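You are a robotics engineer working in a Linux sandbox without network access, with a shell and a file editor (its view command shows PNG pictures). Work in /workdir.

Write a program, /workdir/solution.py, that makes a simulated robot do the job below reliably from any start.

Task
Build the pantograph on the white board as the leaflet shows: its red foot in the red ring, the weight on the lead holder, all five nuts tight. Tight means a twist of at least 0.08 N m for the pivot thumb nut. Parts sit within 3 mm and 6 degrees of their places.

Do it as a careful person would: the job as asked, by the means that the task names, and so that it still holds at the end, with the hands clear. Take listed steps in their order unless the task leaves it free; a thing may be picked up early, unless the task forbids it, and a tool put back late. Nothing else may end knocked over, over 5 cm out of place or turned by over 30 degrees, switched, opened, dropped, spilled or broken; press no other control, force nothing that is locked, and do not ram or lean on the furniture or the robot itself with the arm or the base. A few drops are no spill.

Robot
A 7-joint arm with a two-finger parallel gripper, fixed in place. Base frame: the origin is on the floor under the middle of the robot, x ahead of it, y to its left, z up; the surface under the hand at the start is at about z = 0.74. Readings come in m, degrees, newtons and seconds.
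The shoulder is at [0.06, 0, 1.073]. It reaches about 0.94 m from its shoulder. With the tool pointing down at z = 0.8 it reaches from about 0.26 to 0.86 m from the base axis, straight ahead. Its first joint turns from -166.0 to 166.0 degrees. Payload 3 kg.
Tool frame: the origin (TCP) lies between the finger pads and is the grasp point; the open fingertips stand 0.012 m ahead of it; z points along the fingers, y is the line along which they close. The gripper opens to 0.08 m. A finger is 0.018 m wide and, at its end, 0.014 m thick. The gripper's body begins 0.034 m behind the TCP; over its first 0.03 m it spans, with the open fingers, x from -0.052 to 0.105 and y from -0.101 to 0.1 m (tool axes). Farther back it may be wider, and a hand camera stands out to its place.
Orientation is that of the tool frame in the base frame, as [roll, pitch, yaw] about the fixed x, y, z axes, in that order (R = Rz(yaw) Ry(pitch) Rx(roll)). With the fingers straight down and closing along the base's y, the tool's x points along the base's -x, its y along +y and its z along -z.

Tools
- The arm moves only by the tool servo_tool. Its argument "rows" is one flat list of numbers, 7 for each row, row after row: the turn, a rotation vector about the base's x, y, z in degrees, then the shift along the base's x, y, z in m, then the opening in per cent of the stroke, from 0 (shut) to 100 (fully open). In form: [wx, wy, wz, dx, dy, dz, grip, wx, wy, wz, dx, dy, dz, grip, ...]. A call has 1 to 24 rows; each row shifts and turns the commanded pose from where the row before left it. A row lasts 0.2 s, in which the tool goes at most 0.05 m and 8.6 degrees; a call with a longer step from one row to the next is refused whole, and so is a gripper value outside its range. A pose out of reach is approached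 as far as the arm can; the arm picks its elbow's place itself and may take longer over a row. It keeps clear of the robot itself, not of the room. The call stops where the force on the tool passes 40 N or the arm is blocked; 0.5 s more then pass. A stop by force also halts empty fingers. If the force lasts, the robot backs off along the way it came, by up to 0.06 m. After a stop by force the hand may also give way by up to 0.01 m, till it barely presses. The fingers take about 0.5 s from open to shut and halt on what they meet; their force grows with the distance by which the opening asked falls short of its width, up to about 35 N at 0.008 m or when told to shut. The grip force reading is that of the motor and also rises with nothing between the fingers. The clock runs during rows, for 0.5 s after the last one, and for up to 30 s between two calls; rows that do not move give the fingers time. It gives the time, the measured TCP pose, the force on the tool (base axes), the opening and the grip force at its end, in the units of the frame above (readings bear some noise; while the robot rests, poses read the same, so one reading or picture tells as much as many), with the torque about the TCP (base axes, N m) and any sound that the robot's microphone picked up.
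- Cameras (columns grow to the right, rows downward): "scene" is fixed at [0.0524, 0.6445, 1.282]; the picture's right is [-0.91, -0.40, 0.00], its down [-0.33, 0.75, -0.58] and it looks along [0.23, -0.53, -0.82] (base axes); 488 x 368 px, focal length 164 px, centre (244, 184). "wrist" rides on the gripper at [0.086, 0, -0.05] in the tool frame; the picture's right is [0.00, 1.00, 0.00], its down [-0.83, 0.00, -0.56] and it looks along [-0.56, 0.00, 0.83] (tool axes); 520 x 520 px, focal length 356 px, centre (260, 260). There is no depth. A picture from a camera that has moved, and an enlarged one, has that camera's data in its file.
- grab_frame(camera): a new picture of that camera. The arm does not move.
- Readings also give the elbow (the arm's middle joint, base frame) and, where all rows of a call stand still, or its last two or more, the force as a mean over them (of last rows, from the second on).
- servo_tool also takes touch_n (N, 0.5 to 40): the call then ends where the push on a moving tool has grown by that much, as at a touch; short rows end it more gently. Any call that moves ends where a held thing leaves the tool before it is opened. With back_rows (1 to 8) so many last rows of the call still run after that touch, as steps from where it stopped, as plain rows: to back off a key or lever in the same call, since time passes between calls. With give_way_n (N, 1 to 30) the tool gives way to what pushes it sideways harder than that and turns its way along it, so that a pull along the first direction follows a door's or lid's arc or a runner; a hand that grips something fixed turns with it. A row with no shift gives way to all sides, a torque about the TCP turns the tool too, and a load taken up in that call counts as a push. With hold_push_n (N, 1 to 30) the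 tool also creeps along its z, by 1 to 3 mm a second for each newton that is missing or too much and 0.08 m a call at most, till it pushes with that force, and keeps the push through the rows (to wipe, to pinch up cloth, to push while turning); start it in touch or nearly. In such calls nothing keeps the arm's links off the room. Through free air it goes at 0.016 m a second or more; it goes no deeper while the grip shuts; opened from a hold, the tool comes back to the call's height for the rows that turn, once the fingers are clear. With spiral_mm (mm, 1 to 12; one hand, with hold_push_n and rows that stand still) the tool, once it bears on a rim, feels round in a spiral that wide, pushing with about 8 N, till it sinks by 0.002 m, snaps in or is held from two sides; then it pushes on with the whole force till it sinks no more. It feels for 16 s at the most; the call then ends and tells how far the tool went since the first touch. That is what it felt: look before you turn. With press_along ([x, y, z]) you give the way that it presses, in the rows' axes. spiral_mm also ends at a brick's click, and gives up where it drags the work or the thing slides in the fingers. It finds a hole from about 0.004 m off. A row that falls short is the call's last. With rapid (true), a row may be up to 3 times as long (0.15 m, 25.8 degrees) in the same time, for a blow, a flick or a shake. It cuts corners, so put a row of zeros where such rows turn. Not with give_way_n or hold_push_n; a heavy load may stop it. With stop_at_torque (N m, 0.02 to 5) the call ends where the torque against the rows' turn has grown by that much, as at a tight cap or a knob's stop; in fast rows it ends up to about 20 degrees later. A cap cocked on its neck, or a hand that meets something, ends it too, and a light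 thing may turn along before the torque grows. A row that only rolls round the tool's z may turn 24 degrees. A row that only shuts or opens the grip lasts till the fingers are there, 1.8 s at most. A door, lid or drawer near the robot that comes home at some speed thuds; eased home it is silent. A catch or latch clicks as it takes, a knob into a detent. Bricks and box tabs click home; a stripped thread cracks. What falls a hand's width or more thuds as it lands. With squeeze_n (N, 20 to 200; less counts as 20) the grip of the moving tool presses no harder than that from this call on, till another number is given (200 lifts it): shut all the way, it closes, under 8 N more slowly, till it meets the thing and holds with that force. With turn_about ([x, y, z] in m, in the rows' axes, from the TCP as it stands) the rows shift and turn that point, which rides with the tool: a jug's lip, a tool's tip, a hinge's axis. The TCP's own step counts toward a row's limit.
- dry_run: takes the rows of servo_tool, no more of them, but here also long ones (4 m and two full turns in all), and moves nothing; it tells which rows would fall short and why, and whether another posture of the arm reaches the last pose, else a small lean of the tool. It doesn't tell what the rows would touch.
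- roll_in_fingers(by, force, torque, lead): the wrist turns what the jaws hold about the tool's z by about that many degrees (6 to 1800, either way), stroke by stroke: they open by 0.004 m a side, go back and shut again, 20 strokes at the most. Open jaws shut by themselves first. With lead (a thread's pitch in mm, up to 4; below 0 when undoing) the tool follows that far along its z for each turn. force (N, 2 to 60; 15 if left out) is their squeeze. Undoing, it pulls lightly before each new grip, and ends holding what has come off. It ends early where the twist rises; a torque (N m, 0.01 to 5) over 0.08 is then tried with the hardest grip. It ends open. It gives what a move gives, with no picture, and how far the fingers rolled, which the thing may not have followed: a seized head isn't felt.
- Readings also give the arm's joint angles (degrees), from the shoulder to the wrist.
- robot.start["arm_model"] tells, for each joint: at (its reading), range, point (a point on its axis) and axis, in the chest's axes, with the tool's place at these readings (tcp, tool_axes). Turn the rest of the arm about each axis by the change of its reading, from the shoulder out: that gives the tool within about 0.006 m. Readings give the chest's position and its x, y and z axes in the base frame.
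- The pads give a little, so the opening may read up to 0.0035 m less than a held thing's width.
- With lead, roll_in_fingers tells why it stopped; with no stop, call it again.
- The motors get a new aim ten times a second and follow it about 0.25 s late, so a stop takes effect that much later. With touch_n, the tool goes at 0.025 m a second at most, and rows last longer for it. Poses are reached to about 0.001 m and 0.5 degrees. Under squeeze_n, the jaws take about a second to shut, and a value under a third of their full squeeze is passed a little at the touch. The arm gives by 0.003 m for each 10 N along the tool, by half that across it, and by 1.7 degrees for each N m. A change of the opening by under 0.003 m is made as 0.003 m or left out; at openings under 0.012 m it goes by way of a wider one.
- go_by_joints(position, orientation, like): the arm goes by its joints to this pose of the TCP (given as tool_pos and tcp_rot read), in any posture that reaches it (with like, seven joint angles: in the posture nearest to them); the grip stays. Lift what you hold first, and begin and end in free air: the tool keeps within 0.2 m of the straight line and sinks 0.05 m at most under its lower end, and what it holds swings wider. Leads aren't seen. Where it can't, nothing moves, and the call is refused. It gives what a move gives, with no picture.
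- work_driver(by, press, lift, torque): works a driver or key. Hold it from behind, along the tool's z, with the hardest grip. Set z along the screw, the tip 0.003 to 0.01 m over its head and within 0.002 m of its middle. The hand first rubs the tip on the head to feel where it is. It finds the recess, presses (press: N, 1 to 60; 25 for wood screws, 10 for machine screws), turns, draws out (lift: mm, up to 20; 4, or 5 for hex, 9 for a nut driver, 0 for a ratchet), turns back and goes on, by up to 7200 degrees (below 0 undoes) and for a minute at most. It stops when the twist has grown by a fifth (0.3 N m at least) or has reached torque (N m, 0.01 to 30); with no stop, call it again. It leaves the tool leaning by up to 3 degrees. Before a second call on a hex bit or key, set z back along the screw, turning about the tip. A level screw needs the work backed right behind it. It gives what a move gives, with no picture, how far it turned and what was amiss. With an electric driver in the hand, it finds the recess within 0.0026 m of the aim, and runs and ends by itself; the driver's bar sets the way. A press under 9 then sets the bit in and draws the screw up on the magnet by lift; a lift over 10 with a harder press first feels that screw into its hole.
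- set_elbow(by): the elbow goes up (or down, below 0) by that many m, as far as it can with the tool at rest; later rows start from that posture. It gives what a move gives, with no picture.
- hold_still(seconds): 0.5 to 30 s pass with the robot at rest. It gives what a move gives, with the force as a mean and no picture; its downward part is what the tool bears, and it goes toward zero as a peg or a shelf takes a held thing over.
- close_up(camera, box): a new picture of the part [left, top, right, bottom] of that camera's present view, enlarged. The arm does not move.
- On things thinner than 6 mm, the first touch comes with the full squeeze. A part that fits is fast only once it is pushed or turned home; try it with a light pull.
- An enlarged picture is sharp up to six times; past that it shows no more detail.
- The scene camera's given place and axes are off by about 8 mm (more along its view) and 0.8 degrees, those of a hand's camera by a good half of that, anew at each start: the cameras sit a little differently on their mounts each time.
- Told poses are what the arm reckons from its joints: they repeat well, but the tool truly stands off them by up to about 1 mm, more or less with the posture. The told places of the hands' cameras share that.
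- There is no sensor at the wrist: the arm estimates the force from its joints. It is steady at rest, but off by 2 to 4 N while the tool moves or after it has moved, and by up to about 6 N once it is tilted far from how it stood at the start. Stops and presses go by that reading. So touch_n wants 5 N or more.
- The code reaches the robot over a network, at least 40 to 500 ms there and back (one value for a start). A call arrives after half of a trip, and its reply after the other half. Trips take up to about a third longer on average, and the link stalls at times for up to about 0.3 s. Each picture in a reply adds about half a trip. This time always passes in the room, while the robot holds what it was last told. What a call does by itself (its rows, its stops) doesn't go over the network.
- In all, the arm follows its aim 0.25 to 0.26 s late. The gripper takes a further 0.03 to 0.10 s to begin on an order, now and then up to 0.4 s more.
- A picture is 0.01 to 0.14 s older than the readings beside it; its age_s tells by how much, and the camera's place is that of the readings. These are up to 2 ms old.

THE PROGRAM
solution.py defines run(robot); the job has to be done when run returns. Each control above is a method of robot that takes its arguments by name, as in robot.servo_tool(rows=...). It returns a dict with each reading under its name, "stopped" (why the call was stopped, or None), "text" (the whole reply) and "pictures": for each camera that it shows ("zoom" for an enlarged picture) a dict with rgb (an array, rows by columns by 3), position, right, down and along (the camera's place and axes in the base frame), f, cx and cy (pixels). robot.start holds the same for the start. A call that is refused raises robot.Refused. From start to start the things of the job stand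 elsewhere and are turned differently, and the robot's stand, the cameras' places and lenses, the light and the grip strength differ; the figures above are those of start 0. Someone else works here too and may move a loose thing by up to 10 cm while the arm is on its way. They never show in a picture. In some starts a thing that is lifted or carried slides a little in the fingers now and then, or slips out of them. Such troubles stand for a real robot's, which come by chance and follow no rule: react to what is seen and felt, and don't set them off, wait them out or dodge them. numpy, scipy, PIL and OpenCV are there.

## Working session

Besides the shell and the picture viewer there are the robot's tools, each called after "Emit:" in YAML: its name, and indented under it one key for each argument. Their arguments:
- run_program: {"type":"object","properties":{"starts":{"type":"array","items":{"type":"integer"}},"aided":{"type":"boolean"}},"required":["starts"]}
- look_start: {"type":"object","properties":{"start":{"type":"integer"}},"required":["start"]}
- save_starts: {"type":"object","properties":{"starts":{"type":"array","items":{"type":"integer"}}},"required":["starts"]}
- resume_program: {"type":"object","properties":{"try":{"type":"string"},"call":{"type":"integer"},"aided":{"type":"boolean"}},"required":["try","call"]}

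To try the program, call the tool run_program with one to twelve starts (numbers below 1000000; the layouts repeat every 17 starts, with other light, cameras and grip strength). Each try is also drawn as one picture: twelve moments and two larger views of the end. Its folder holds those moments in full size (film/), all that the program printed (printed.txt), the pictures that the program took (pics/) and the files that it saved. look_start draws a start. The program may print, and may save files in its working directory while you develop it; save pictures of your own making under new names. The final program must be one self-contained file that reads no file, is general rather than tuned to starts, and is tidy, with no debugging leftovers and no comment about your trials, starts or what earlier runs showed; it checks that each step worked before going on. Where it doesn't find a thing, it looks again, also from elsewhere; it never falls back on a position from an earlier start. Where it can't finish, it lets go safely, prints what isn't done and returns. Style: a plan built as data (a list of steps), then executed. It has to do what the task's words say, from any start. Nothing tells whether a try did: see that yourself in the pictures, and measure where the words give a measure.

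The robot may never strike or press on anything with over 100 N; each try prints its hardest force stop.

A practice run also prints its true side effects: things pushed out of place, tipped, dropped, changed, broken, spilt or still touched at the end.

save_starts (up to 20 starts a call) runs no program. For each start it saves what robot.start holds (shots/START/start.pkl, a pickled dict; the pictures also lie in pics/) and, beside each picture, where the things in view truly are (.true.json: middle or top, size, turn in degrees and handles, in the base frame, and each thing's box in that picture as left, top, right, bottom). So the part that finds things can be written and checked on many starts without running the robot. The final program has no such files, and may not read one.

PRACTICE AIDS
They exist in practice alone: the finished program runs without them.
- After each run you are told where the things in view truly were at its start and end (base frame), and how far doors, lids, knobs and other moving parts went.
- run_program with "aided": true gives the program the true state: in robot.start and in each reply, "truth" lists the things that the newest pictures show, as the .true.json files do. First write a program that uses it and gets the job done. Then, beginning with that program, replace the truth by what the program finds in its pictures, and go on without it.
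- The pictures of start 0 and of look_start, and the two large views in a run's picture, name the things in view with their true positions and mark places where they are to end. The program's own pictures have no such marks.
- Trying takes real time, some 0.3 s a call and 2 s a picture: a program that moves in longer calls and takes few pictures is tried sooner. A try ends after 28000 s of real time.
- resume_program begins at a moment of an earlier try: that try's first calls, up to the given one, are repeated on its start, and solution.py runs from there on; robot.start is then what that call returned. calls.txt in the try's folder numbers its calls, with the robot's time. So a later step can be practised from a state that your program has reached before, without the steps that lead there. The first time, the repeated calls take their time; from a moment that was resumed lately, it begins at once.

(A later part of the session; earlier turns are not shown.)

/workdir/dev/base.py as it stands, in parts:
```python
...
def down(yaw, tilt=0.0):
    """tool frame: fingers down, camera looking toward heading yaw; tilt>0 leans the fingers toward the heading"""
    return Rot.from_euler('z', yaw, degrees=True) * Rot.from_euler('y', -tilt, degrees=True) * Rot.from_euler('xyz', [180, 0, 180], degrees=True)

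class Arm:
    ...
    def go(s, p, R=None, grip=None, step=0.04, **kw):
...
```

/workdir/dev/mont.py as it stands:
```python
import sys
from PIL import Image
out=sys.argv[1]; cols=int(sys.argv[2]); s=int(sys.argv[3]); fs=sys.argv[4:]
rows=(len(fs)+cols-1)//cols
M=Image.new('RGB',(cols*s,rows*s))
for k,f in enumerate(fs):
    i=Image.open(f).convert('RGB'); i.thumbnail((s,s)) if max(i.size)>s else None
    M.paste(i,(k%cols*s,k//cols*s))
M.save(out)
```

Emit:
run_program:
  starts: [1]

```text
start 1: the program ran to its end; ended at 97 s after 57 calls; force stops 0; side effects: none; picture: runs/007_start1/film.png
truly, at the start (base frame, m): long pale bar middle [0.726, 0.156, 0.765], turned 0.0 degrees; short pale bar middle [0.58, 0.235, 0.765], turned 0.0 degrees; long dark bar middle [0.641, -0.33, 0.769], turned 0.0 degrees; short dark bar middle [0.58, -0.395, 0.764], turned 0.0 degrees; lead holder middle [0.75, 0.235, 0.789], turned -90.0 degrees; ring weight middle [0.778, -0.453, 0.755], turned -176.0 degrees; pivot thumb nut middle [0.557, -0.446, 0.755], turned -117.0 degrees; pivot thumb nut middle [0.479, -0.456, 0.755], turned 158.0 degrees; pivot thumb nut middle [0.608, -0.463, 0.755], turned 26.0 degrees; pivot thumb nut middle [0.763, -0.397, 0.755], turned 66.0 degrees; pivot thumb nut middle [0.683, -0.395, 0.755], turned 20.0 degrees; white drawing board middle [0.64, -0.08, 0.764], turned -90.0 degrees; pantograph kit board middle [0.64, -0.08, 0.76], turned -90.0 degrees
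truly, at the end (base frame, m): short pale bar middle [0.58, 0.235, 0.765], turned 0.0 degrees; long dark bar middle [0.641, -0.33, 0.769], turned 0.0 degrees; short dark bar middle [0.58, -0.395, 0.764], turned 0.0 degrees; ring weight middle [0.778, -0.453, 0.755], turned -176.0 degrees; pivot thumb nut middle [0.557, -0.446, 0.755], turned -117.0 degrees; pivot thumb nut middle [0.479, -0.456, 0.755], turned 158.0 degrees; pivot thumb nut middle [0.608, -0.463, 0.755], turned 26.0 degrees; pivot thumb nut middle [0.763, -0.397, 0.755], turned 66.0 degrees; pivot thumb nut middle [0.683, -0.395, 0.755], turned 20.0 degrees; white drawing board middle [0.64, -0.08, 0.764], turned -90.0 degrees; pantograph kit board middle [0.64, -0.08, 0.76], turned -90.0 degrees; pantograph leaflet middle [0.948, -0.093, 0.873], turned -90.0 degrees
7 -0.2] [-179.9, -0.2, 179.9] [0.8, 0.3, 0.9]
[0.  0.5 0. ] 1 0 err [ 0.  -1.3 -0.2] [-179.9, -0.2, 179.9] [0.8, 0.3, 0.9]
[0.  0.5 0. ] 1 0 err [ 0.6 -0.2 -0.1] [-179.9, -0.2, 179.9] [0.2, 1.5, 0.8]
[0.  0.5 0. ] 1 0 err [ 0.6 -0.8 -0.1] [-179.9, -0.2, 179.9] [0.4, 1.4, 0.7]
[0.  0.5 0. ] 1 0 err [ 0.1 -0.6 -0.3] [-179.9, -0.2, 179.9] [1.5, 2.2, 1.3]
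[0.  0.5 0. ] 1 0 err [ 0.1 -1.2 -0.3] [-179.9, -0.2, 179.9] [1.5, 2.1, 1.3]
[0.  0.5 0. ] 1 0 err [ 0.4 -0.2 -0.3] [-179.9, -0.2, 179.9] [0.6, 1.0, 1.4]
[ 0.  0. -2.] 1 0 err [ 0.3 -0.2 -0.6] [-179.9, -0.2, 179.9] [0.8, 1.2, 3.4]
[ 0.  0. -2.] 1 0 err [ 0.2 -0.4 -0.4] [-179.9, -0.2, 179.9] [-0.1, 0.2, 2.1]
[ 0.  0. -2.] 1 0 err [ 0.4 -0.4 -0.3] [-179.9, -0.2, 179.9] [0.9, 0.5, 0.1]
[ 0.  0. -2.] 1 0 err [ 0.3 -0.4 -0.7] [-179.9, -0.2, 179.9] [0.5, 0.5, 0.4]
[ 0.  0. -2.] 1 0 err [ 0.4 -0.4 -0.4] [-179.9, -0.2, 179.9] [0.1, 1.7, 1.6]
[ 0.  0. -2.] 1 0 err [ 0.3 -0.2  0.1] [-179.9, -0.2, 179.9] [1.0, 2.1, 1.3]
[0. 0. 4.] 5 0 err [-0.1 -0.4 -0.4] [-179.9, -0.2, 179.9] [0.6, 1.1, 1.0]
[ 0.  0. -4.] 5 0 err [ 0.2 -0.3  0.3] [-179.9, -0.2, 179.9] [0.3, -0.1, 1.2]
[0. 0. 4.] 5 0 err [ 0.1 -0.6 -0.5] [-179.9, -0.2, 179.9] [2.5, -0.4, 1.0]
[ 0.  0. -4.] 5 0 err [ 0.5 -0.6 -0.1] [-179.9, -0.2, 179.9] [-0.1, 0.8, 2.4]
[0. 0. 4.] 5 0 err [ 0.4 -0.7 -0.3] [-179.9, -0.2, 179.9] [-0.4, 0.8, 1.0]
[ 0.  0. -4.] 5 0 err [ 0.3 -0.6 -0.5] [-179.9, -0.2, 179.9] [0.6, 1.6, 0.8]
[0. 0. 1.] 10 5 err [ 0.1 -0.6 -0.3] [-179.9, -0.2, 179.9] [1.5, 1.0, 0.1]
[ 0.  0. -1.] 10 5 err [-0.1 -0.5  0.1] [-179.9, -0.2, 179.9] [-0.1, 1.2, 1.0]
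[0. 0. 1.] 10 5 err [ 0.3 -0.8 -0.5] [-179.9, -0.2, 179.9] [1.4, 3.2, -0.3]
[ 0.  0. -1.] 10 5 err [ 0.2 -0.8 -0.4] [-179.9, -0.2, 179.9] [-1.3, 1.1, 3.0]
[0. 0. 1.] 10 5 err [-0.1 -0.6 -0.4] [-179.9, -0.2, 179.9] [-1.0, 2.2, 0.3]
[ 0.  0. -1.] 10 5 err [ 0.  -0.6 -0.6] [-179.9, -0.2, 179.9] [-0.5, 1.8, 0.9]
[4. 0. 0.] 5 0 err [ 0.2 -0.9 -0.7] [-179.9, -0.3, 179.9] [0.0, 0.2, 1.4]
[-4.  0.  0.] 5 0 err [-0.2 -0.8 -0.2] [-179.9, -0.2, 179.9] [2.2, 0.4, 2.0]
[4. 0. 0.] 5 0 err [ 0.4 -0.5 -0.5] [-179.9, -0.3, 179.9] [-0.2, 0.2, 0.5]
[-4.  0.  0.] 5 0 err [ 0.1 -1.2 -0.1] [-179.9, -0.2, 179.9] [2.8, 1.2, 0.4]
[0. 4. 0.] 5 0 err [-0.1 -0.7 -0.2] [-179.9, -0.2, 179.9] [-0.8, -0.5, 0.7]
[ 0. -4.  0.] 5 0 err [-0.2 -1.1 -0.3] [-179.9, -0.2, 179.9] [0.5, 2.1, 1.6]
[0. 4. 0.] 5 0 err [-0.1 -0.4 -0.5] [-179.9, -0.2, 179.9] [1.2, 0.1, 1.3]
[ 0. -4.  0.] 5 0 err [-0.1 -0.7 -0.5] [-179.9, -0.2, 179.9] [-0.4, 1.0, 2.4]
```

```bash
cd /workdir/runs/007_start1; head -18 printed.txt; python3 -c "
from PIL import Image
for k in range(4): print(Image.open(f'g{k}.png').size)"; python3 ../../dev/mont.py ../../tmp/a.png 2 520 g?.png; cp data.pkl ../../tmp/grip.pkl
```

```text
[0.5178, -0.4908, 1.1642] [180.0, -0.3, 118.0]
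[0.5192, -0.49, 1.1653] [-180.0, 0.5, 28.1]
[0.5189, -0.491, 1.1647] [-180.0, 0.0, 28.3]
[0 0 0] 5 0 err [ 0.4 -0.5 -0.4] [-179.9, -0.2, 179.9] [1.6, 0.0, 0.9]
[0 0 0] 5 0 err [ 0.4 -0.5 -0.4] [-179.9, -0.2, 179.9] [1.5, 0.0, 0.6]
[0 0 0] 5 0 err [ 0.4 -0.5 -0.4] [-179.9, -0.2, 179.9] [1.5, 0.0, 0.7]
[0 0 0] 5 0 err [ 0.4 -0.5 -0.4] [-179.9, -0.2, 179.9] [1.5, 0.1, 0.8]
[0.5 0.  0. ] 1 0 err [-0.1 -0.4 -0.4] [-179.9, -0.2, 179.9] [1.5, 0.1, 0.9]
[0.5 0.  0. ] 1 0 err [ 0.5 -0.8 -0.6] [-179.9, -0.3, 179.9] [0.6, 2.7, 0.2]
[0.5 0.  0. ] 1 0 err [-0.1 -0.6 -0.4] [-179.9, -0.2, 179.9] [0.8, 2.8, -0.1]
[0.5 0.  0. ] 1 0 err [ 0.1 -0.9 -0.4] [-179.9, -0.3, 179.9] [0.4, 0.7, 0.3]
[0.5 0.  0. ] 1 0 err [-0.3 -0.8 -0.2] [-179.9, -0.2, 179.9] [0.3, 0.7, 0.4]
[0.5 0.  0. ] 1 0 err [ 0.3 -0.2 -0.2] [-179.9, -0.2, 179.9] [1.5, 1.4, 0.7]
[0.5 0.  0. ] 1 0 err [ 0.  -1.5 -0.2] [-179.9, -0.2, 179.9] [0.8, 2.4, 1.4]
[0.5 0.  0. ] 1 0 err [ 0.3 -0.7 -0.2] [-179.9, -0.2, 179.9] [0.2, 1.5, 0.9]
[0.  0.5 0. ] 1 0 err [ 0.3 -1.3 -0.1] [-179.9, -0.2, 179.9] [0.3, 1.5, 0.8]
[0.  0.5 0. ] 1 0 err [ 0.  -0.7 -0.2] [-179.9, -0.2, 179.9] [0.8, 0.3, 0.9]
[0.  0.5 0. ] 1 0 err [ 0.  -1.3 -0.2] [-179.9, -0.2, 179.9] [0.8, 0.3, 0.9]
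(488, 368)
(488, 368)
(488, 368)
(520, 520)
```

View /workdir/tmp/a.png

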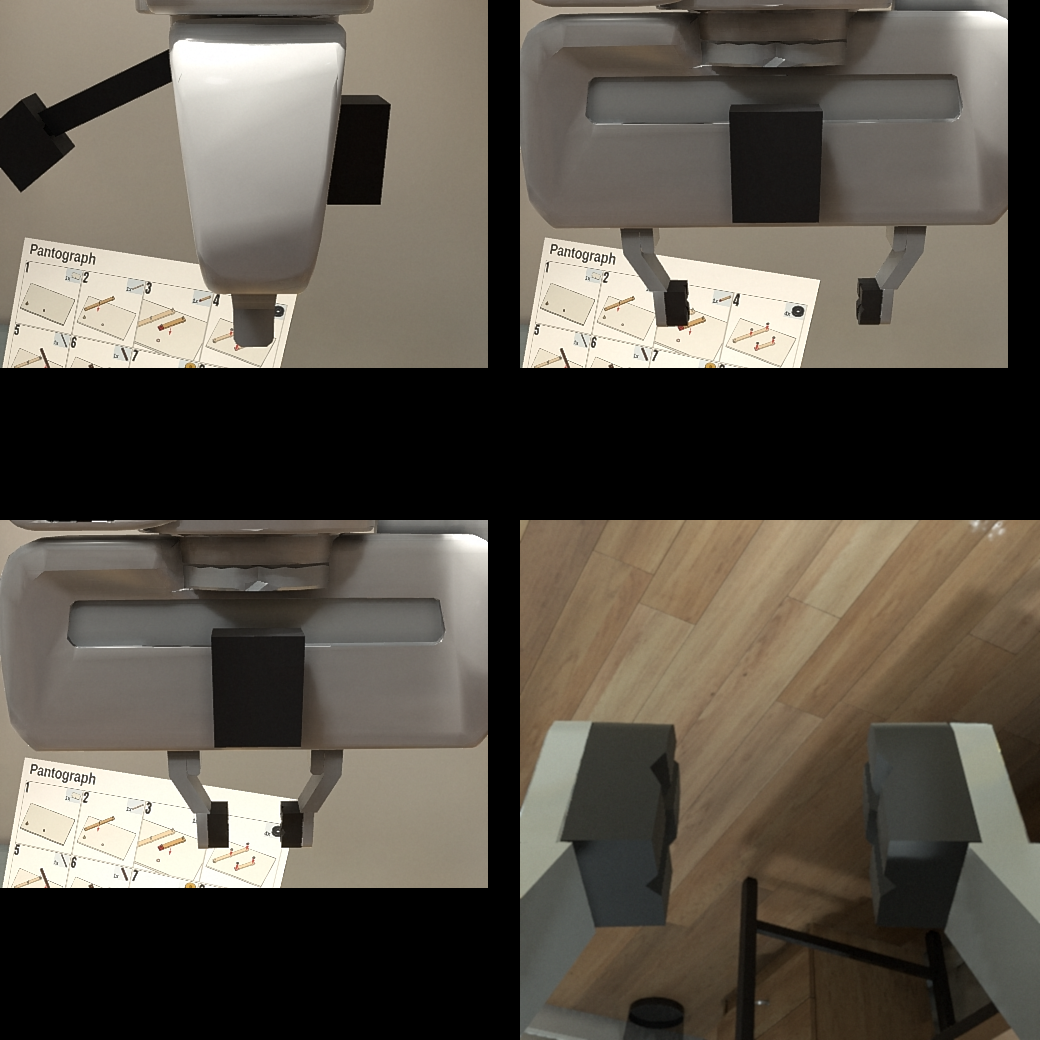

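```bash
cd /workdir; cat > tmp/g.py <<'E'
import pickle, numpy as np
from scipy.spatial.transform import Rotation as Rot
d=pickle.load(open('tmp/grip.pkl','rb'))
pic,last=d[0]
R=Rot.from_euler('xyz',last['tcp_rot'],degrees=True); p=np.array(last['tool_pos'])
def bp(u,v,y):
    r=pic['along']+(u-pic['cx'])/pic['f']*pic['right']+(v-pic['cy'])/pic['f']*pic['down']
    o=R.inv().apply(pic['position']-p); r=R.inv().apply(r)
    s=np.sign(o[1]); t=(s*y-o[1])/r[1]
    return np.round((o+t*r)*1000,1)
for n,u,v,y in [('tipL',238,346,.026),('tipR',270,346,.026),('box bot',381,204,.02),('box top',390,104,.02),('box in',328,204,.02),('cam low',22,191,.015),('cam in',74,146,.015),('hand botL',205,290,.098),('hand botR',305,290,.098),('hand topL',171,35,.1),('hand topR',346,35,.1)]:
    print(n,bp(u,v,y))
E
python3 tmp/g.py
cat > tmp/o.py <<'E'
import pickle, numpy as np, cv2
d=pickle.load(open('tmp/cal1.pkl','rb'))
pic=d[0][1]
res=0.0004
xs=np.arange(-0.22,0.22,res); ys=np.arange(0.15,-0.15,-res)
X,Y=np.meshgrid(xs,ys)
P=np.stack([0.64+Y,-0.08-X,0*X+0.759],-1)-pic['position']
z=P@pic['along']
u=pic['cx']+pic['f']*(P@pic['right'])/z-.5; v=pic['cy']+pic['f']*(P@pic['down'])/z-.5
im=cv2.remap(pic['rgb'],u.astype('f4'),v.astype('f4'),cv2.INTER_CUBIC)
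cv2.imwrite('tmp/a.png',im[...,::-1])
E
python3 tmp/o.py
```

```text
tipL [  3.8 -26.   11.3]
tipR [-10.6 -26.   11.2]
box bot [-54.6 -20.  -47.9]
box top [-53.8 -20.  -83.6]
box in [-33.  -20.  -47.8]
cam low [ 92.5 -15.  -50.9]
cam in [ 68.8 -15.  -67.7]
hand botL [ 13.6 -98.  -39.4]
hand botR [-19.1 -98.  -39.6]
hand topL [  20.5 -100.  -108.9]
hand topR [ -26.2 -100.  -109.2]
```

View /workdir/tmp/a.png

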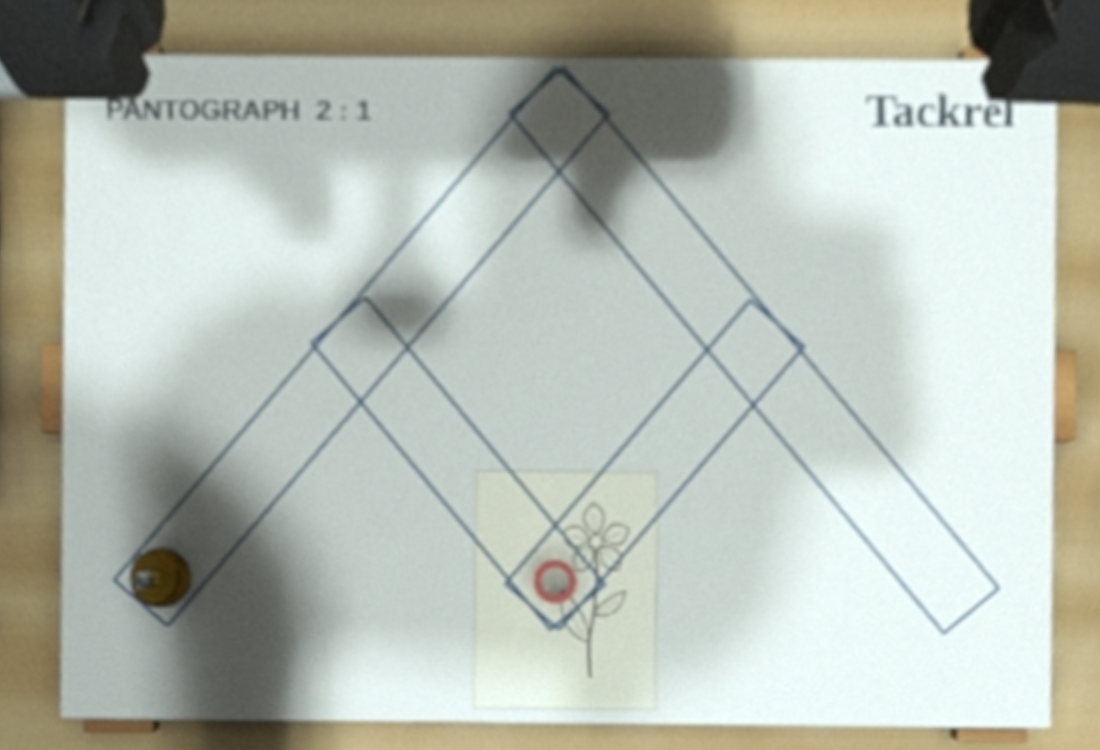

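```bash
cd /workdir; cat > tmp/cal.py <<'E'
import pickle, numpy as np, cv2, sys
from scipy.spatial.transform import Rotation as Rot
from scipy.optimize import least_squares
d=[x for x in pickle.load(open('tmp/cal1.pkl','rb')) if x[0]=='cal']
def segs(m):
    D,y0,hw,ext,Ln=m
    P=np.array([-D,y0]);T=np.array([0,y0]);L=np.array([D,y0]);A=np.array([0,y0+np.sqrt(Ln**2-D*D)])
    out=[]
    for a,b in((P,A),(A,L),(T,(A+L)/2),(T,(P+A)/2)):
        u=(b-a)/np.linalg.norm(b-a);n=np.array([-u[1],u[0]])
        c=[a-ext*u+hw*n,b+ext*u+hw*n,b+ext*u-hw*n,a-ext*u-hw*n]
        out+=[(c[i],c[(i+1)%4]) for i in range(4)]
    return out
m0=np.array([.155,-.075,.013,.013,.24])
S=segs(m0); idx=[]
def dist(p,a,b):
    t=np.clip((p-a)@(b-a)/((b-a)@(b-a)),0,1);return np.linalg.norm(a+t*(b-a)-p)
for i,(a,b) in enumerate(S):
    n=int(np.linalg.norm(b-a)/.004)
    for t in (np.arange(n)+.5)/n:
        p=a+t*(b-a)
        if min(dist(p,*s) for j,s in enumerate(S) if j!=i)>.005 and np.linalg.norm(p-[-.155,-.075])>.035 and not(abs(p[0])<.045 and p[1]<-.025): idx.append((i,t))
I=np.array([i for i,t in idx]);TT=np.array([t for i,t in idx])
def pts(x):
    S=np.array(segs(x[10:15]));p=S[I,0]+TT[:,None]*(S[I,1]-S[I,0]);t=S[I,1]-S[I,0];t/=np.linalg.norm(t,axis=1)[:,None]
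    R=Rot.from_euler('z',x[9]).as_matrix()
    return np.c_[p,0*TT]@R.T+x[6:9],np.c_[t,0*TT]@R.T
def proj(x,k,P,e=None):
    pic=d[k][1];R=np.array([pic['right'],pic['down'],pic['along']]).T
    R=Rot.from_matrix(R).as_matrix()
    c=pic['position']+R@x[:3];R=R@Rot.from_rotvec(x[3:6]).as_matrix()
    if e is not None: c=c+e[:3];R=Rot.from_rotvec(e[3:]).as_matrix()@R
    q=(P-c)@R;n=q[:,:2]/q[:,2:]
    n=n*(1+x[16]*(n**2).sum(1))[:,None]
    return n*pic['f']*(1+x[15])+[pic['cx']-.5,pic['cy']-.5]
x=np.r_[np.zeros(6),.64,-.08,.759,-np.pi/2,m0,0,0]
for it,(rng,free) in enumerate([(9,range(10)),(5,range(10)),(3,range(10)),(3,[*range(11),12,13]),(3,[*range(11),12,13,15,16])]):
    obs=[];P,T=pts(x)
    for k in range(len(d)):
        g=np.log(d[k][1]['rgb'][...,0].astype('f4')+5)
        u=proj(x,k,P);t=proj(x,k,P+.001*T)-u;t/=np.linalg.norm(t,axis=1)[:,None];n=np.c_[-t[:,1],t[:,0]]
        s=np.arange(-rng-3,rng+3.01,.25)
        pr=0
        for o in(-1,0,1):
            q=(u[:,None]+o*t[:,None]+s[None,:,None]*n[:,None]).astype('f4')
            pr=pr+cv2.remap(g,q[...,0],q[...,1],cv2.INTER_CUBIC)/3
        pr=cv2.GaussianBlur(pr,(0,1),2.5)
        r=np.minimum(pr[:,:-24],pr[:,24:])-pr[:,12:-12]
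        r2=(pr[:,:-24]+pr[:,24:])/2-pr[:,12:-12]
        j=np.clip(r2.argmax(1),1,r.shape[1]-2);a=np.arange(len(j))
        off=s[12:-12][j]+.25*.5*(r2[a,j-1]-r2[a,j+1])/(r2[a,j-1]-2*r2[a,j]+r2[a,j+1]-1e-9)
        ok=(r[a,j]>.06)&(u>8).all(1)&(u<512).all(1)&~((u[:,1]>360)&(abs(u[:,0]-260)>125))
        obs.append((ok,(u+off[:,None]*n)[ok],n[ok]))
    free=list(free)
    def res(v,split=False):
        y=x.copy();y[free]=v;P,_=pts(y)
        r=[((proj(y,k,P[ok])-m)*n).sum(1) for k,(ok,m,n) in enumerate(obs)]
        return r if split else np.concatenate(r)
    s=least_squares(res,x[free],loss='soft_l1',f_scale=.3,x_scale=.001);x[free]=s.x
    print(it,np.round(x[:3]*1e3,2),np.round(np.degrees(x[3:6]),3),np.round(x[6:9]*1e3,2),round(np.degrees(x[9]),3),np.round(x[10:15]*1e3,2),np.round(x[15:],4),'med',np.median(abs(s.fun)).round(3),len(s.fun))
    if it==3:
        xx=x.copy();P,_=pts(x)
        for k,(ok,m,n) in enumerate(obs):
            s=least_squares(lambda e:((proj(x,k,P[ok],e)-m)*n).sum(1),np.zeros(6),loss='soft_l1',f_scale=.3,x_scale=.001)
            print('   ',k,ok.sum(),np.round(s.x[:3]*1e3,2),np.round(np.degrees(s.x[3:]),3),np.median(abs(s.fun)).round(3))
np.save('tmp/x1.npy',xx)
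E
python3 tmp/cal.py
```

```text
0 [1.99 6.01 7.38] [-0.111  0.09   0.146] [640.63 -79.87 758.6 ] -90.695 [155. -75.  13.  13. 240.] [0. 0.] med 0.994 2438
1 [0.95 6.92 8.75] [-0.036  0.338 -0.336] [640.78 -79.62 758.84] -90.196 [155. -75.  13.  13. 240.] [0. 0.] med 1.021 2936
2 [0.95 6.89 8.76] [-0.04   0.339 -0.357] [640.77 -79.62 758.83] -90.177 [155. -75.  13.  13. 240.] [0. 0.] med 1.017 2930
3 [0.81 6.5  6.6 ] [-0.124  0.364 -0.286] [641.28 -79.65 758.99] -90.185 [155.11 -75.    14.    13.39 240.  ] [0. 0.] med 0.174 2929
    0 256 [-0.51 -1.16  0.93] [ 0.163 -0.035  0.014] 0.029
    1 256 [ 0.11 -0.27  0.03] [0.048 0.091 0.043] 0.039
    2 248 [0.24 0.39 0.53] [-0.076  0.121 -0.039] 0.029
    3 251 [0.61 0.27 0.45] [-0.035  0.161 -0.042] 0.036
    4 238 [0.52 0.27 0.44] [-0.105  0.097 -0.056] 0.037
    5 252 [0.39 0.11 0.54] [-0.024  0.082 -0.043] 0.054
    6 250 [0.36 0.37 0.22] [-0.019  0.133 -0.006] 0.023
    7 256 [ 0.18 -0.13  0.81] [0.046 0.116 0.063] 0.041
    8 256 [ 0.55 -0.14  1.19] [0.082 0.156 0.033] 0.029
    9 255 [-0.21 -0.19  0.33] [ 0.068 -0.005  0.054] 0.031
    10 216 [ 0.44 -0.18 -0.02] [0.022 0.087 0.044] 0.06
    11 195 [ 0.58 -0.1  -0.08] [0.014 0.095 0.02 ] 0.033
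4 [0.89 6.72 8.32] [-0.072  0.354 -0.289] [641.34 -79.67 758.93] -90.179 [155.18 -75.    14.01  13.88 240.  ] [-0.0068 -0.0049] med 0.152 2936
```

```bash
cd /workdir; cat >> tmp/cal.py <<'E'
am=pickle.load(open('shots/1/start.pkl','rb'))['arm_model']
def twists(q):
    R=np.eye(3);t=np.zeros(3);out=[]
    for j in range(7):
        a=R@np.array(am['axis'][j]);p=R@np.array(am['point'][j])+t
        out.append((a,p+[0,0,1.073]))
        Rj=Rot.from_rotvec(a/np.linalg.norm(a)*np.radians(q[j]-am['at'][j])).as_matrix()
        R=Rj@R;t=Rj@(t-p)+p
    return out,R@np.array(am['tcp'])+t+[0,0,1.073]
J=[]
for k in range(len(d)):
    tw,tcp=twists(d[k][2]['joint angles'])
    c=d[k][1]['position']
    J.append(np.array([np.r_[np.cross(a,c-p),a] for a,p in tw]).T)
    print(np.round((tcp-d[k][2]['tool_pos'])*1e3,1),d[k][2]['joint angles'])
x=xx.copy();free=[*range(11),12,13]
def res(v):
    y=x.copy();y[free]=v[:-7];P,_=pts(y)
    return np.concatenate([((proj(y,k,P[ok],J[k]@v[-7:])-m)*n).sum(1) for k,(ok,m,n) in enumerate(obs)]+[v[-7:]/.002*.3])
s=least_squares(res,np.r_[x[free],np.zeros(7)],loss='soft_l1',f_scale=.3,x_scale=.001);x[free]=s.x[:-7]
print(np.round(x[:3]*1e3,2),np.round(np.degrees(x[3:6]),3),np.round(x[6:9]*1e3,2),round(np.degrees(x[9]),3),np.round(x[10:15]*1e3,2),np.round(np.degrees(s.x[-7:]),3),'med',np.median(abs(s.fun)).round(3),len(s.fun))
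P,_=pts(x);dq=s.x[-7:]
for k,(ok,m,n) in enumerate(obs):
    s=least_squares(lambda e:((proj(x,k,P[ok],e+J[k]@dq)-m)*n).sum(1),np.zeros(6),loss='soft_l1',f_scale=.3,x_scale=.001)
    print('   ',k,ok.sum(),np.round(s.x[:3]*1e3,2),np.round(np.degrees(s.x[3:]),3),np.median(abs(s.fun)).round(3))
E
python3 tmp/cal.py | tail -25
```

```text
[-0.1 -0.5  0.5] [-6.0, 24.2, -1.0, 88.4, -2.7, 92.1, -6.3]
[0.3 0.7 0.3] [-7.6, 1.7, -1.4, 134.9, 0.1, 43.4, -9.3]
[-0.4 -0.2 -0. ] [-12.4, 7.3, -2.5, 127.6, 0.2, 45.2, -60.0]
[-0.4 -0.3 -0. ] [-17.1, 17.1, 1.5, 113.4, -0.6, 50.1, -105.5]
[ 0.2 -0.2  0.3] [-1.4, 17.2, -2.3, 119.7, -28.2, 44.9, -72.7]
[-0.1  0.1 -0.2] [0.3, 18.8, -4.9, 106.9, -14.3, 68.6, -42.4]
[-0.  -0.5 -0.2] [-2.3, -5.4, -7.7, 155.0, 6.5, 15.4, -16.0]
[-0.3  0.5 -0.2] [-1.6, 4.7, -0.7, 131.2, 0.0, 44.1, 42.5]
[ 0.3 -0.2 -0.2] [3.1, 13.4, -3.0, 119.1, 1.0, 47.6, 89.7]
[ 0.  -0.8 -0.2] [-11.5, 19.6, -1.4, 114.9, 25.6, 52.9, 60.0]
[ 0.  -0.5  0.1] [-9.3, 24.5, 0.5, 114.0, 7.4, 49.7, 30.8]
[-0.2  0.4 -0.5] [-12.9, 22.6, 4.8, 123.1, -3.1, 34.4, -5.9]
[0.37 7.01 5.52] [-0.15   0.452 -0.384] [640.46 -79.91 759.29] -90.055 [155.21 -75.    13.99  13.53 240.  ] [-0.02   0.117  0.007 -0.093 -0.058  0.173  0.015] med 0.099 2943
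    0 256 [-0.83 -0.82  0.74] [ 0.127 -0.072  0.045] 0.028
    1 256 [-0.36 -0.24 -0.2 ] [ 0.038 -0.022  0.025] 0.033
    2 248 [-0.22  0.19  0.2 ] [-0.07  -0.023 -0.022] 0.036
    3 251 [-0.09  0.11  0.2 ] [-0.016 -0.035 -0.032] 0.033
    4 240 [-0.23 -0.14  0.17] [ 0.02  -0.053  0.021] 0.029
    5 252 [-0.31 -0.12  0.2 ] [ 0.03  -0.039  0.02 ] 0.052
    6 251 [-0.01  0.13  0.03] [-0.009 -0.    -0.039] 0.024
    7 256 [-0.21 -0.01  0.49] [ 0.045 -0.002  0.021] 0.044
    8 256 [-0.08 -0.06  0.82] [ 0.071 -0.019  0.003] 0.026
    9 256 [-0.23 -0.14  0.21] [ 0.028 -0.029 -0.009] 0.024
    10 216 [ 0.16  0.08 -0.26] [-0.037  0.003 -0.002] 0.063
    11 198 [ 0.17  0.13 -0.29] [-0.024 -0.026 -0.009] 0.031
```

```bash
cd /workdir; cat dev/base.py > solution.py; cat >> solution.py <<'E'
import pickle
def proj(pic, P):
    d = np.array(P) - pic['position']
    z = d @ pic['along']
    return np.array([pic['cx'] + pic['f'] * (d @ pic['right']) / z, pic['cy'] + pic['f'] * (d @ pic['down']) / z]), z
def run(robot):
    a = Arm(robot)
    out = {}
    def shot(name, P, size, yaw, low):
        P = np.array(P)
        if low:
            R = down(yaw, 12)
            d = R.apply([-0.82, 0, 0.57])
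            cam = P - 0.21 * d
        else:
            R = down(yaw, -20)
            cam = P - 0.17 * R.apply([-0.562, 0, 0.827])
        T = cam - R.apply([0.086, 0, -0.05])
        a.go([a.p[0], a.p[1], 0.9]); a.go([T[0], T[1], 0.9], R); a.go(T, R)
        robot.hold_still(seconds=0.5)
        Rt = a.R
        pic = dict(position=a.p + Rt.apply([0.082, 0.0065, -0.045]), right=Rt.apply([0, 1, 0]), down=Rt.apply([-0.827, 0, -0.562]), along=Rt.apply([-0.562, 0, 0.827]), f=356.5, cx=260, cy=260)
        u, z = proj(pic, P)
        h = max(44, int(size / z * 356.5 / 2))
        u = np.clip(u, h, 520 - h).astype(int)
        r = robot.close_up(camera='wrist', box=[int(u[0] - h), int(u[1] - h), int(u[0] + h), int(u[1] + h)])
        out.setdefault(name, []).append(r['pictures']['zoom'])
    for name, P, size, yaws in [
        ('post', [0.565, 0.075, 0.768], 0.04, (0, 90)),
        ('ring', [0.565, -0.08, 0.76], 0.04, (0,)),
        ('red', [0.52, 0.235, 0.764], 0.045, (0, 90)),
        ('spb2', [0.64, 0.235, 0.764], 0.045, (90,)),
        ('lpb0', [0.606, 0.156, 0.764], 0.045, (0,)),
        ('lpb1', [0.726, 0.156, 0.764], 0.045, (90,)),
        ('washer', [0.535, 0.305, 0.757], 0.04, (0,)),
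        ('holder', [0.75, 0.235, 0.79], 0.09, (0,)),
        ('sleeve', [0.76, -0.33, 0.769], 0.07, (-90,)),
        ('ldb0', [0.52, -0.33, 0.769], 0.045, (0,)),
        ('sdb0', [0.52, -0.395, 0.764], 0.045, (0,)),
        ('nut', [0.479, -0.456, 0.755], 0.04, (0,)),
        ('weight', [0.778, -0.453, 0.755], 0.04, (-30,))]:
        for yaw in yaws: shot(name, P, size, yaw, True)
        if name != 'weight': shot(name, P, size, yaws[0], False)
    pickle.dump(out, open('data.pkl', 'wb'))
E
```

```text
(no output)
```

Emit:
run_program:
  starts: [1]

```text
start 1: the program ran to its end; ended at 192 s after 135 calls; force stops 0; side effects: none; picture: runs/008_start1/film.png
truly, at the start (base frame, m): long pale bar middle [0.726, 0.156, 0.765], turned 0.0 degrees; short pale bar middle [0.58, 0.235, 0.765], turned 0.0 degrees; long dark bar middle [0.641, -0.33, 0.769], turned 0.0 degrees; short dark bar middle [0.58, -0.395, 0.764], turned 0.0 degrees; lead holder middle [0.75, 0.235, 0.789], turned -90.0 degrees; ring weight middle [0.778, -0.453, 0.755], turned -176.0 degrees; pivot thumb nut middle [0.557, -0.446, 0.755], turned -117.0 degrees; pivot thumb nut middle [0.479, -0.456, 0.755], turned 158.0 degrees; pivot thumb nut middle [0.608, -0.463, 0.755], turned 26.0 degrees; pivot thumb nut middle [0.763, -0.397, 0.755], turned 66.0 degrees; pivot thumb nut middle [0.683, -0.395, 0.755], turned 20.0 degrees; white drawing board middle [0.64, -0.08, 0.764], turned -90.0 degrees; pantograph kit board middle [0.64, -0.08, 0.76], turned -90.0 degrees
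truly, at the end (base frame, m): long pale bar middle [0.726, 0.156, 0.765], turned 0.0 degrees; short pale bar middle [0.58, 0.235, 0.765], turned 0.0 degrees; long dark bar middle [0.641, -0.33, 0.769], turned 0.0 degrees; short dark bar middle [0.58, -0.395, 0.764], turned 0.0 degrees; lead holder middle [0.75, 0.235, 0.789], turned -90.0 degrees; ring weight middle [0.778, -0.453, 0.755], turned -176.0 degrees; pivot thumb nut middle [0.557, -0.446, 0.755], turned -117.0 degrees; pivot thumb nut middle [0.479, -0.456, 0.755], turned 158.0 degrees; pivot thumb nut middle [0.608, -0.463, 0.755], turned 26.0 degrees; pivot thumb nut middle [0.763, -0.397, 0.755], turned 66.0 degrees; pivot thumb nut middle [0.683, -0.395, 0.755], turned 20.0 degrees; yellow t-shirt middle [0.937, -0.46, 0.762], its own corners (two of the hem, then the upper outer ends) [[0.887, -0.483, 0.743], [0.941, -0.454, 0.742], [0.969, -0.522, 0.741], [0.893, -0.345, 0.741]], the middle of its top edge [0.982, -0.425, 0.742], 22% lying open; white drawing board middle [0.64, -0.08, 0.764], turned -90.0 degrees; pantograph kit board middle [0.64, -0.08, 0.76], turned -90.0 degrees; pantograph leaflet middle [0.948, -0.093, 0.873], turned -90.0 degrees
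```

```bash
cd /workdir; cp runs/008_start1/data.pkl tmp/geo.pkl; cat > tmp/geo.py <<'E'
import pickle, numpy as np, cv2
from scipy.spatial.transform import Rotation as Rot
G=pickle.load(open('tmp/geo.pkl','rb')); x=np.load('tmp/x1.npy')
def cam(pic):
    R=Rot.from_matrix(np.array([pic['right'],pic['down'],pic['along']]).T).as_matrix()
    return pic['position']+R@x[:3],R@Rot.from_rotvec(x[3:6]).as_matrix()
def proj(pic,P):
    c,R=cam(pic);q=(P-c)@R
    return q[...,:2]/q[...,2:]*pic['f']+[pic['cx']-.5,pic['cy']-.5]
if __name__=='__main__':
    tiles=[]
    for name,k,P,H in [('post',0,[.565,.075],.04),('ring',0,[.565,-.08],.04),('red',0,[.52,.235],.04),('red',1,[.52,.235],.04),('spb2',0,[.64,.235],.04),('lpb1',0,[.726,.156],.04),('washer',0,[.535,.305],.04),('nut',0,[.479,-.456],.04),('weight',0,[.778,-.453],.04),('sleeve',0,[.76,-.33],.07),('holder',0,[.75,.235],.09),('sdb0',0,[.52,-.395],.04)]:
        pic=G[name][k];c,R=cam(pic);P=np.array(P)+[.0008,.0002]
        v=P-c[:2];v/=np.linalg.norm(v);r=np.array([v[1],-v[0]])
        n=390;s=(np.arange(n)-n/2)*H/n;z=.744+H-np.arange(n)*H/n
        S,Z=np.meshgrid(s,z);u=proj(pic,np.stack([P[0]+S*r[0],P[1]+S*r[1],Z],-1)).astype('f4')
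        im=cv2.remap(pic['rgb'],u[...,0],u[...,1],cv2.INTER_CUBIC);im=(255*(im/255.)**.65).astype('u1')
        for zz in range(745,840,5):
            j=int(round((.744+H-zz/1e3)*n/H))
            if 0<=j<n:
                im[j,::6]=(0,255,255);cv2.putText(im,str(zz),(0,j),0,.35,(0,255,255))
        for ss in range(-40,41,5):
            j=int(round(ss/1e3*n/H+n/2))
            if 0<=j<n: im[::6,j]=(0,255,255)
        cv2.putText(im,name,(300,15),0,.5,(255,255,255));tiles.append(im)
    cv2.imwrite('tmp/a.png',np.vstack([np.hstack(tiles[i:i+4]) for i in(0,4,8)])[...,::-1])
E
python3 tmp/geo.py
```

```text
(no output)
```

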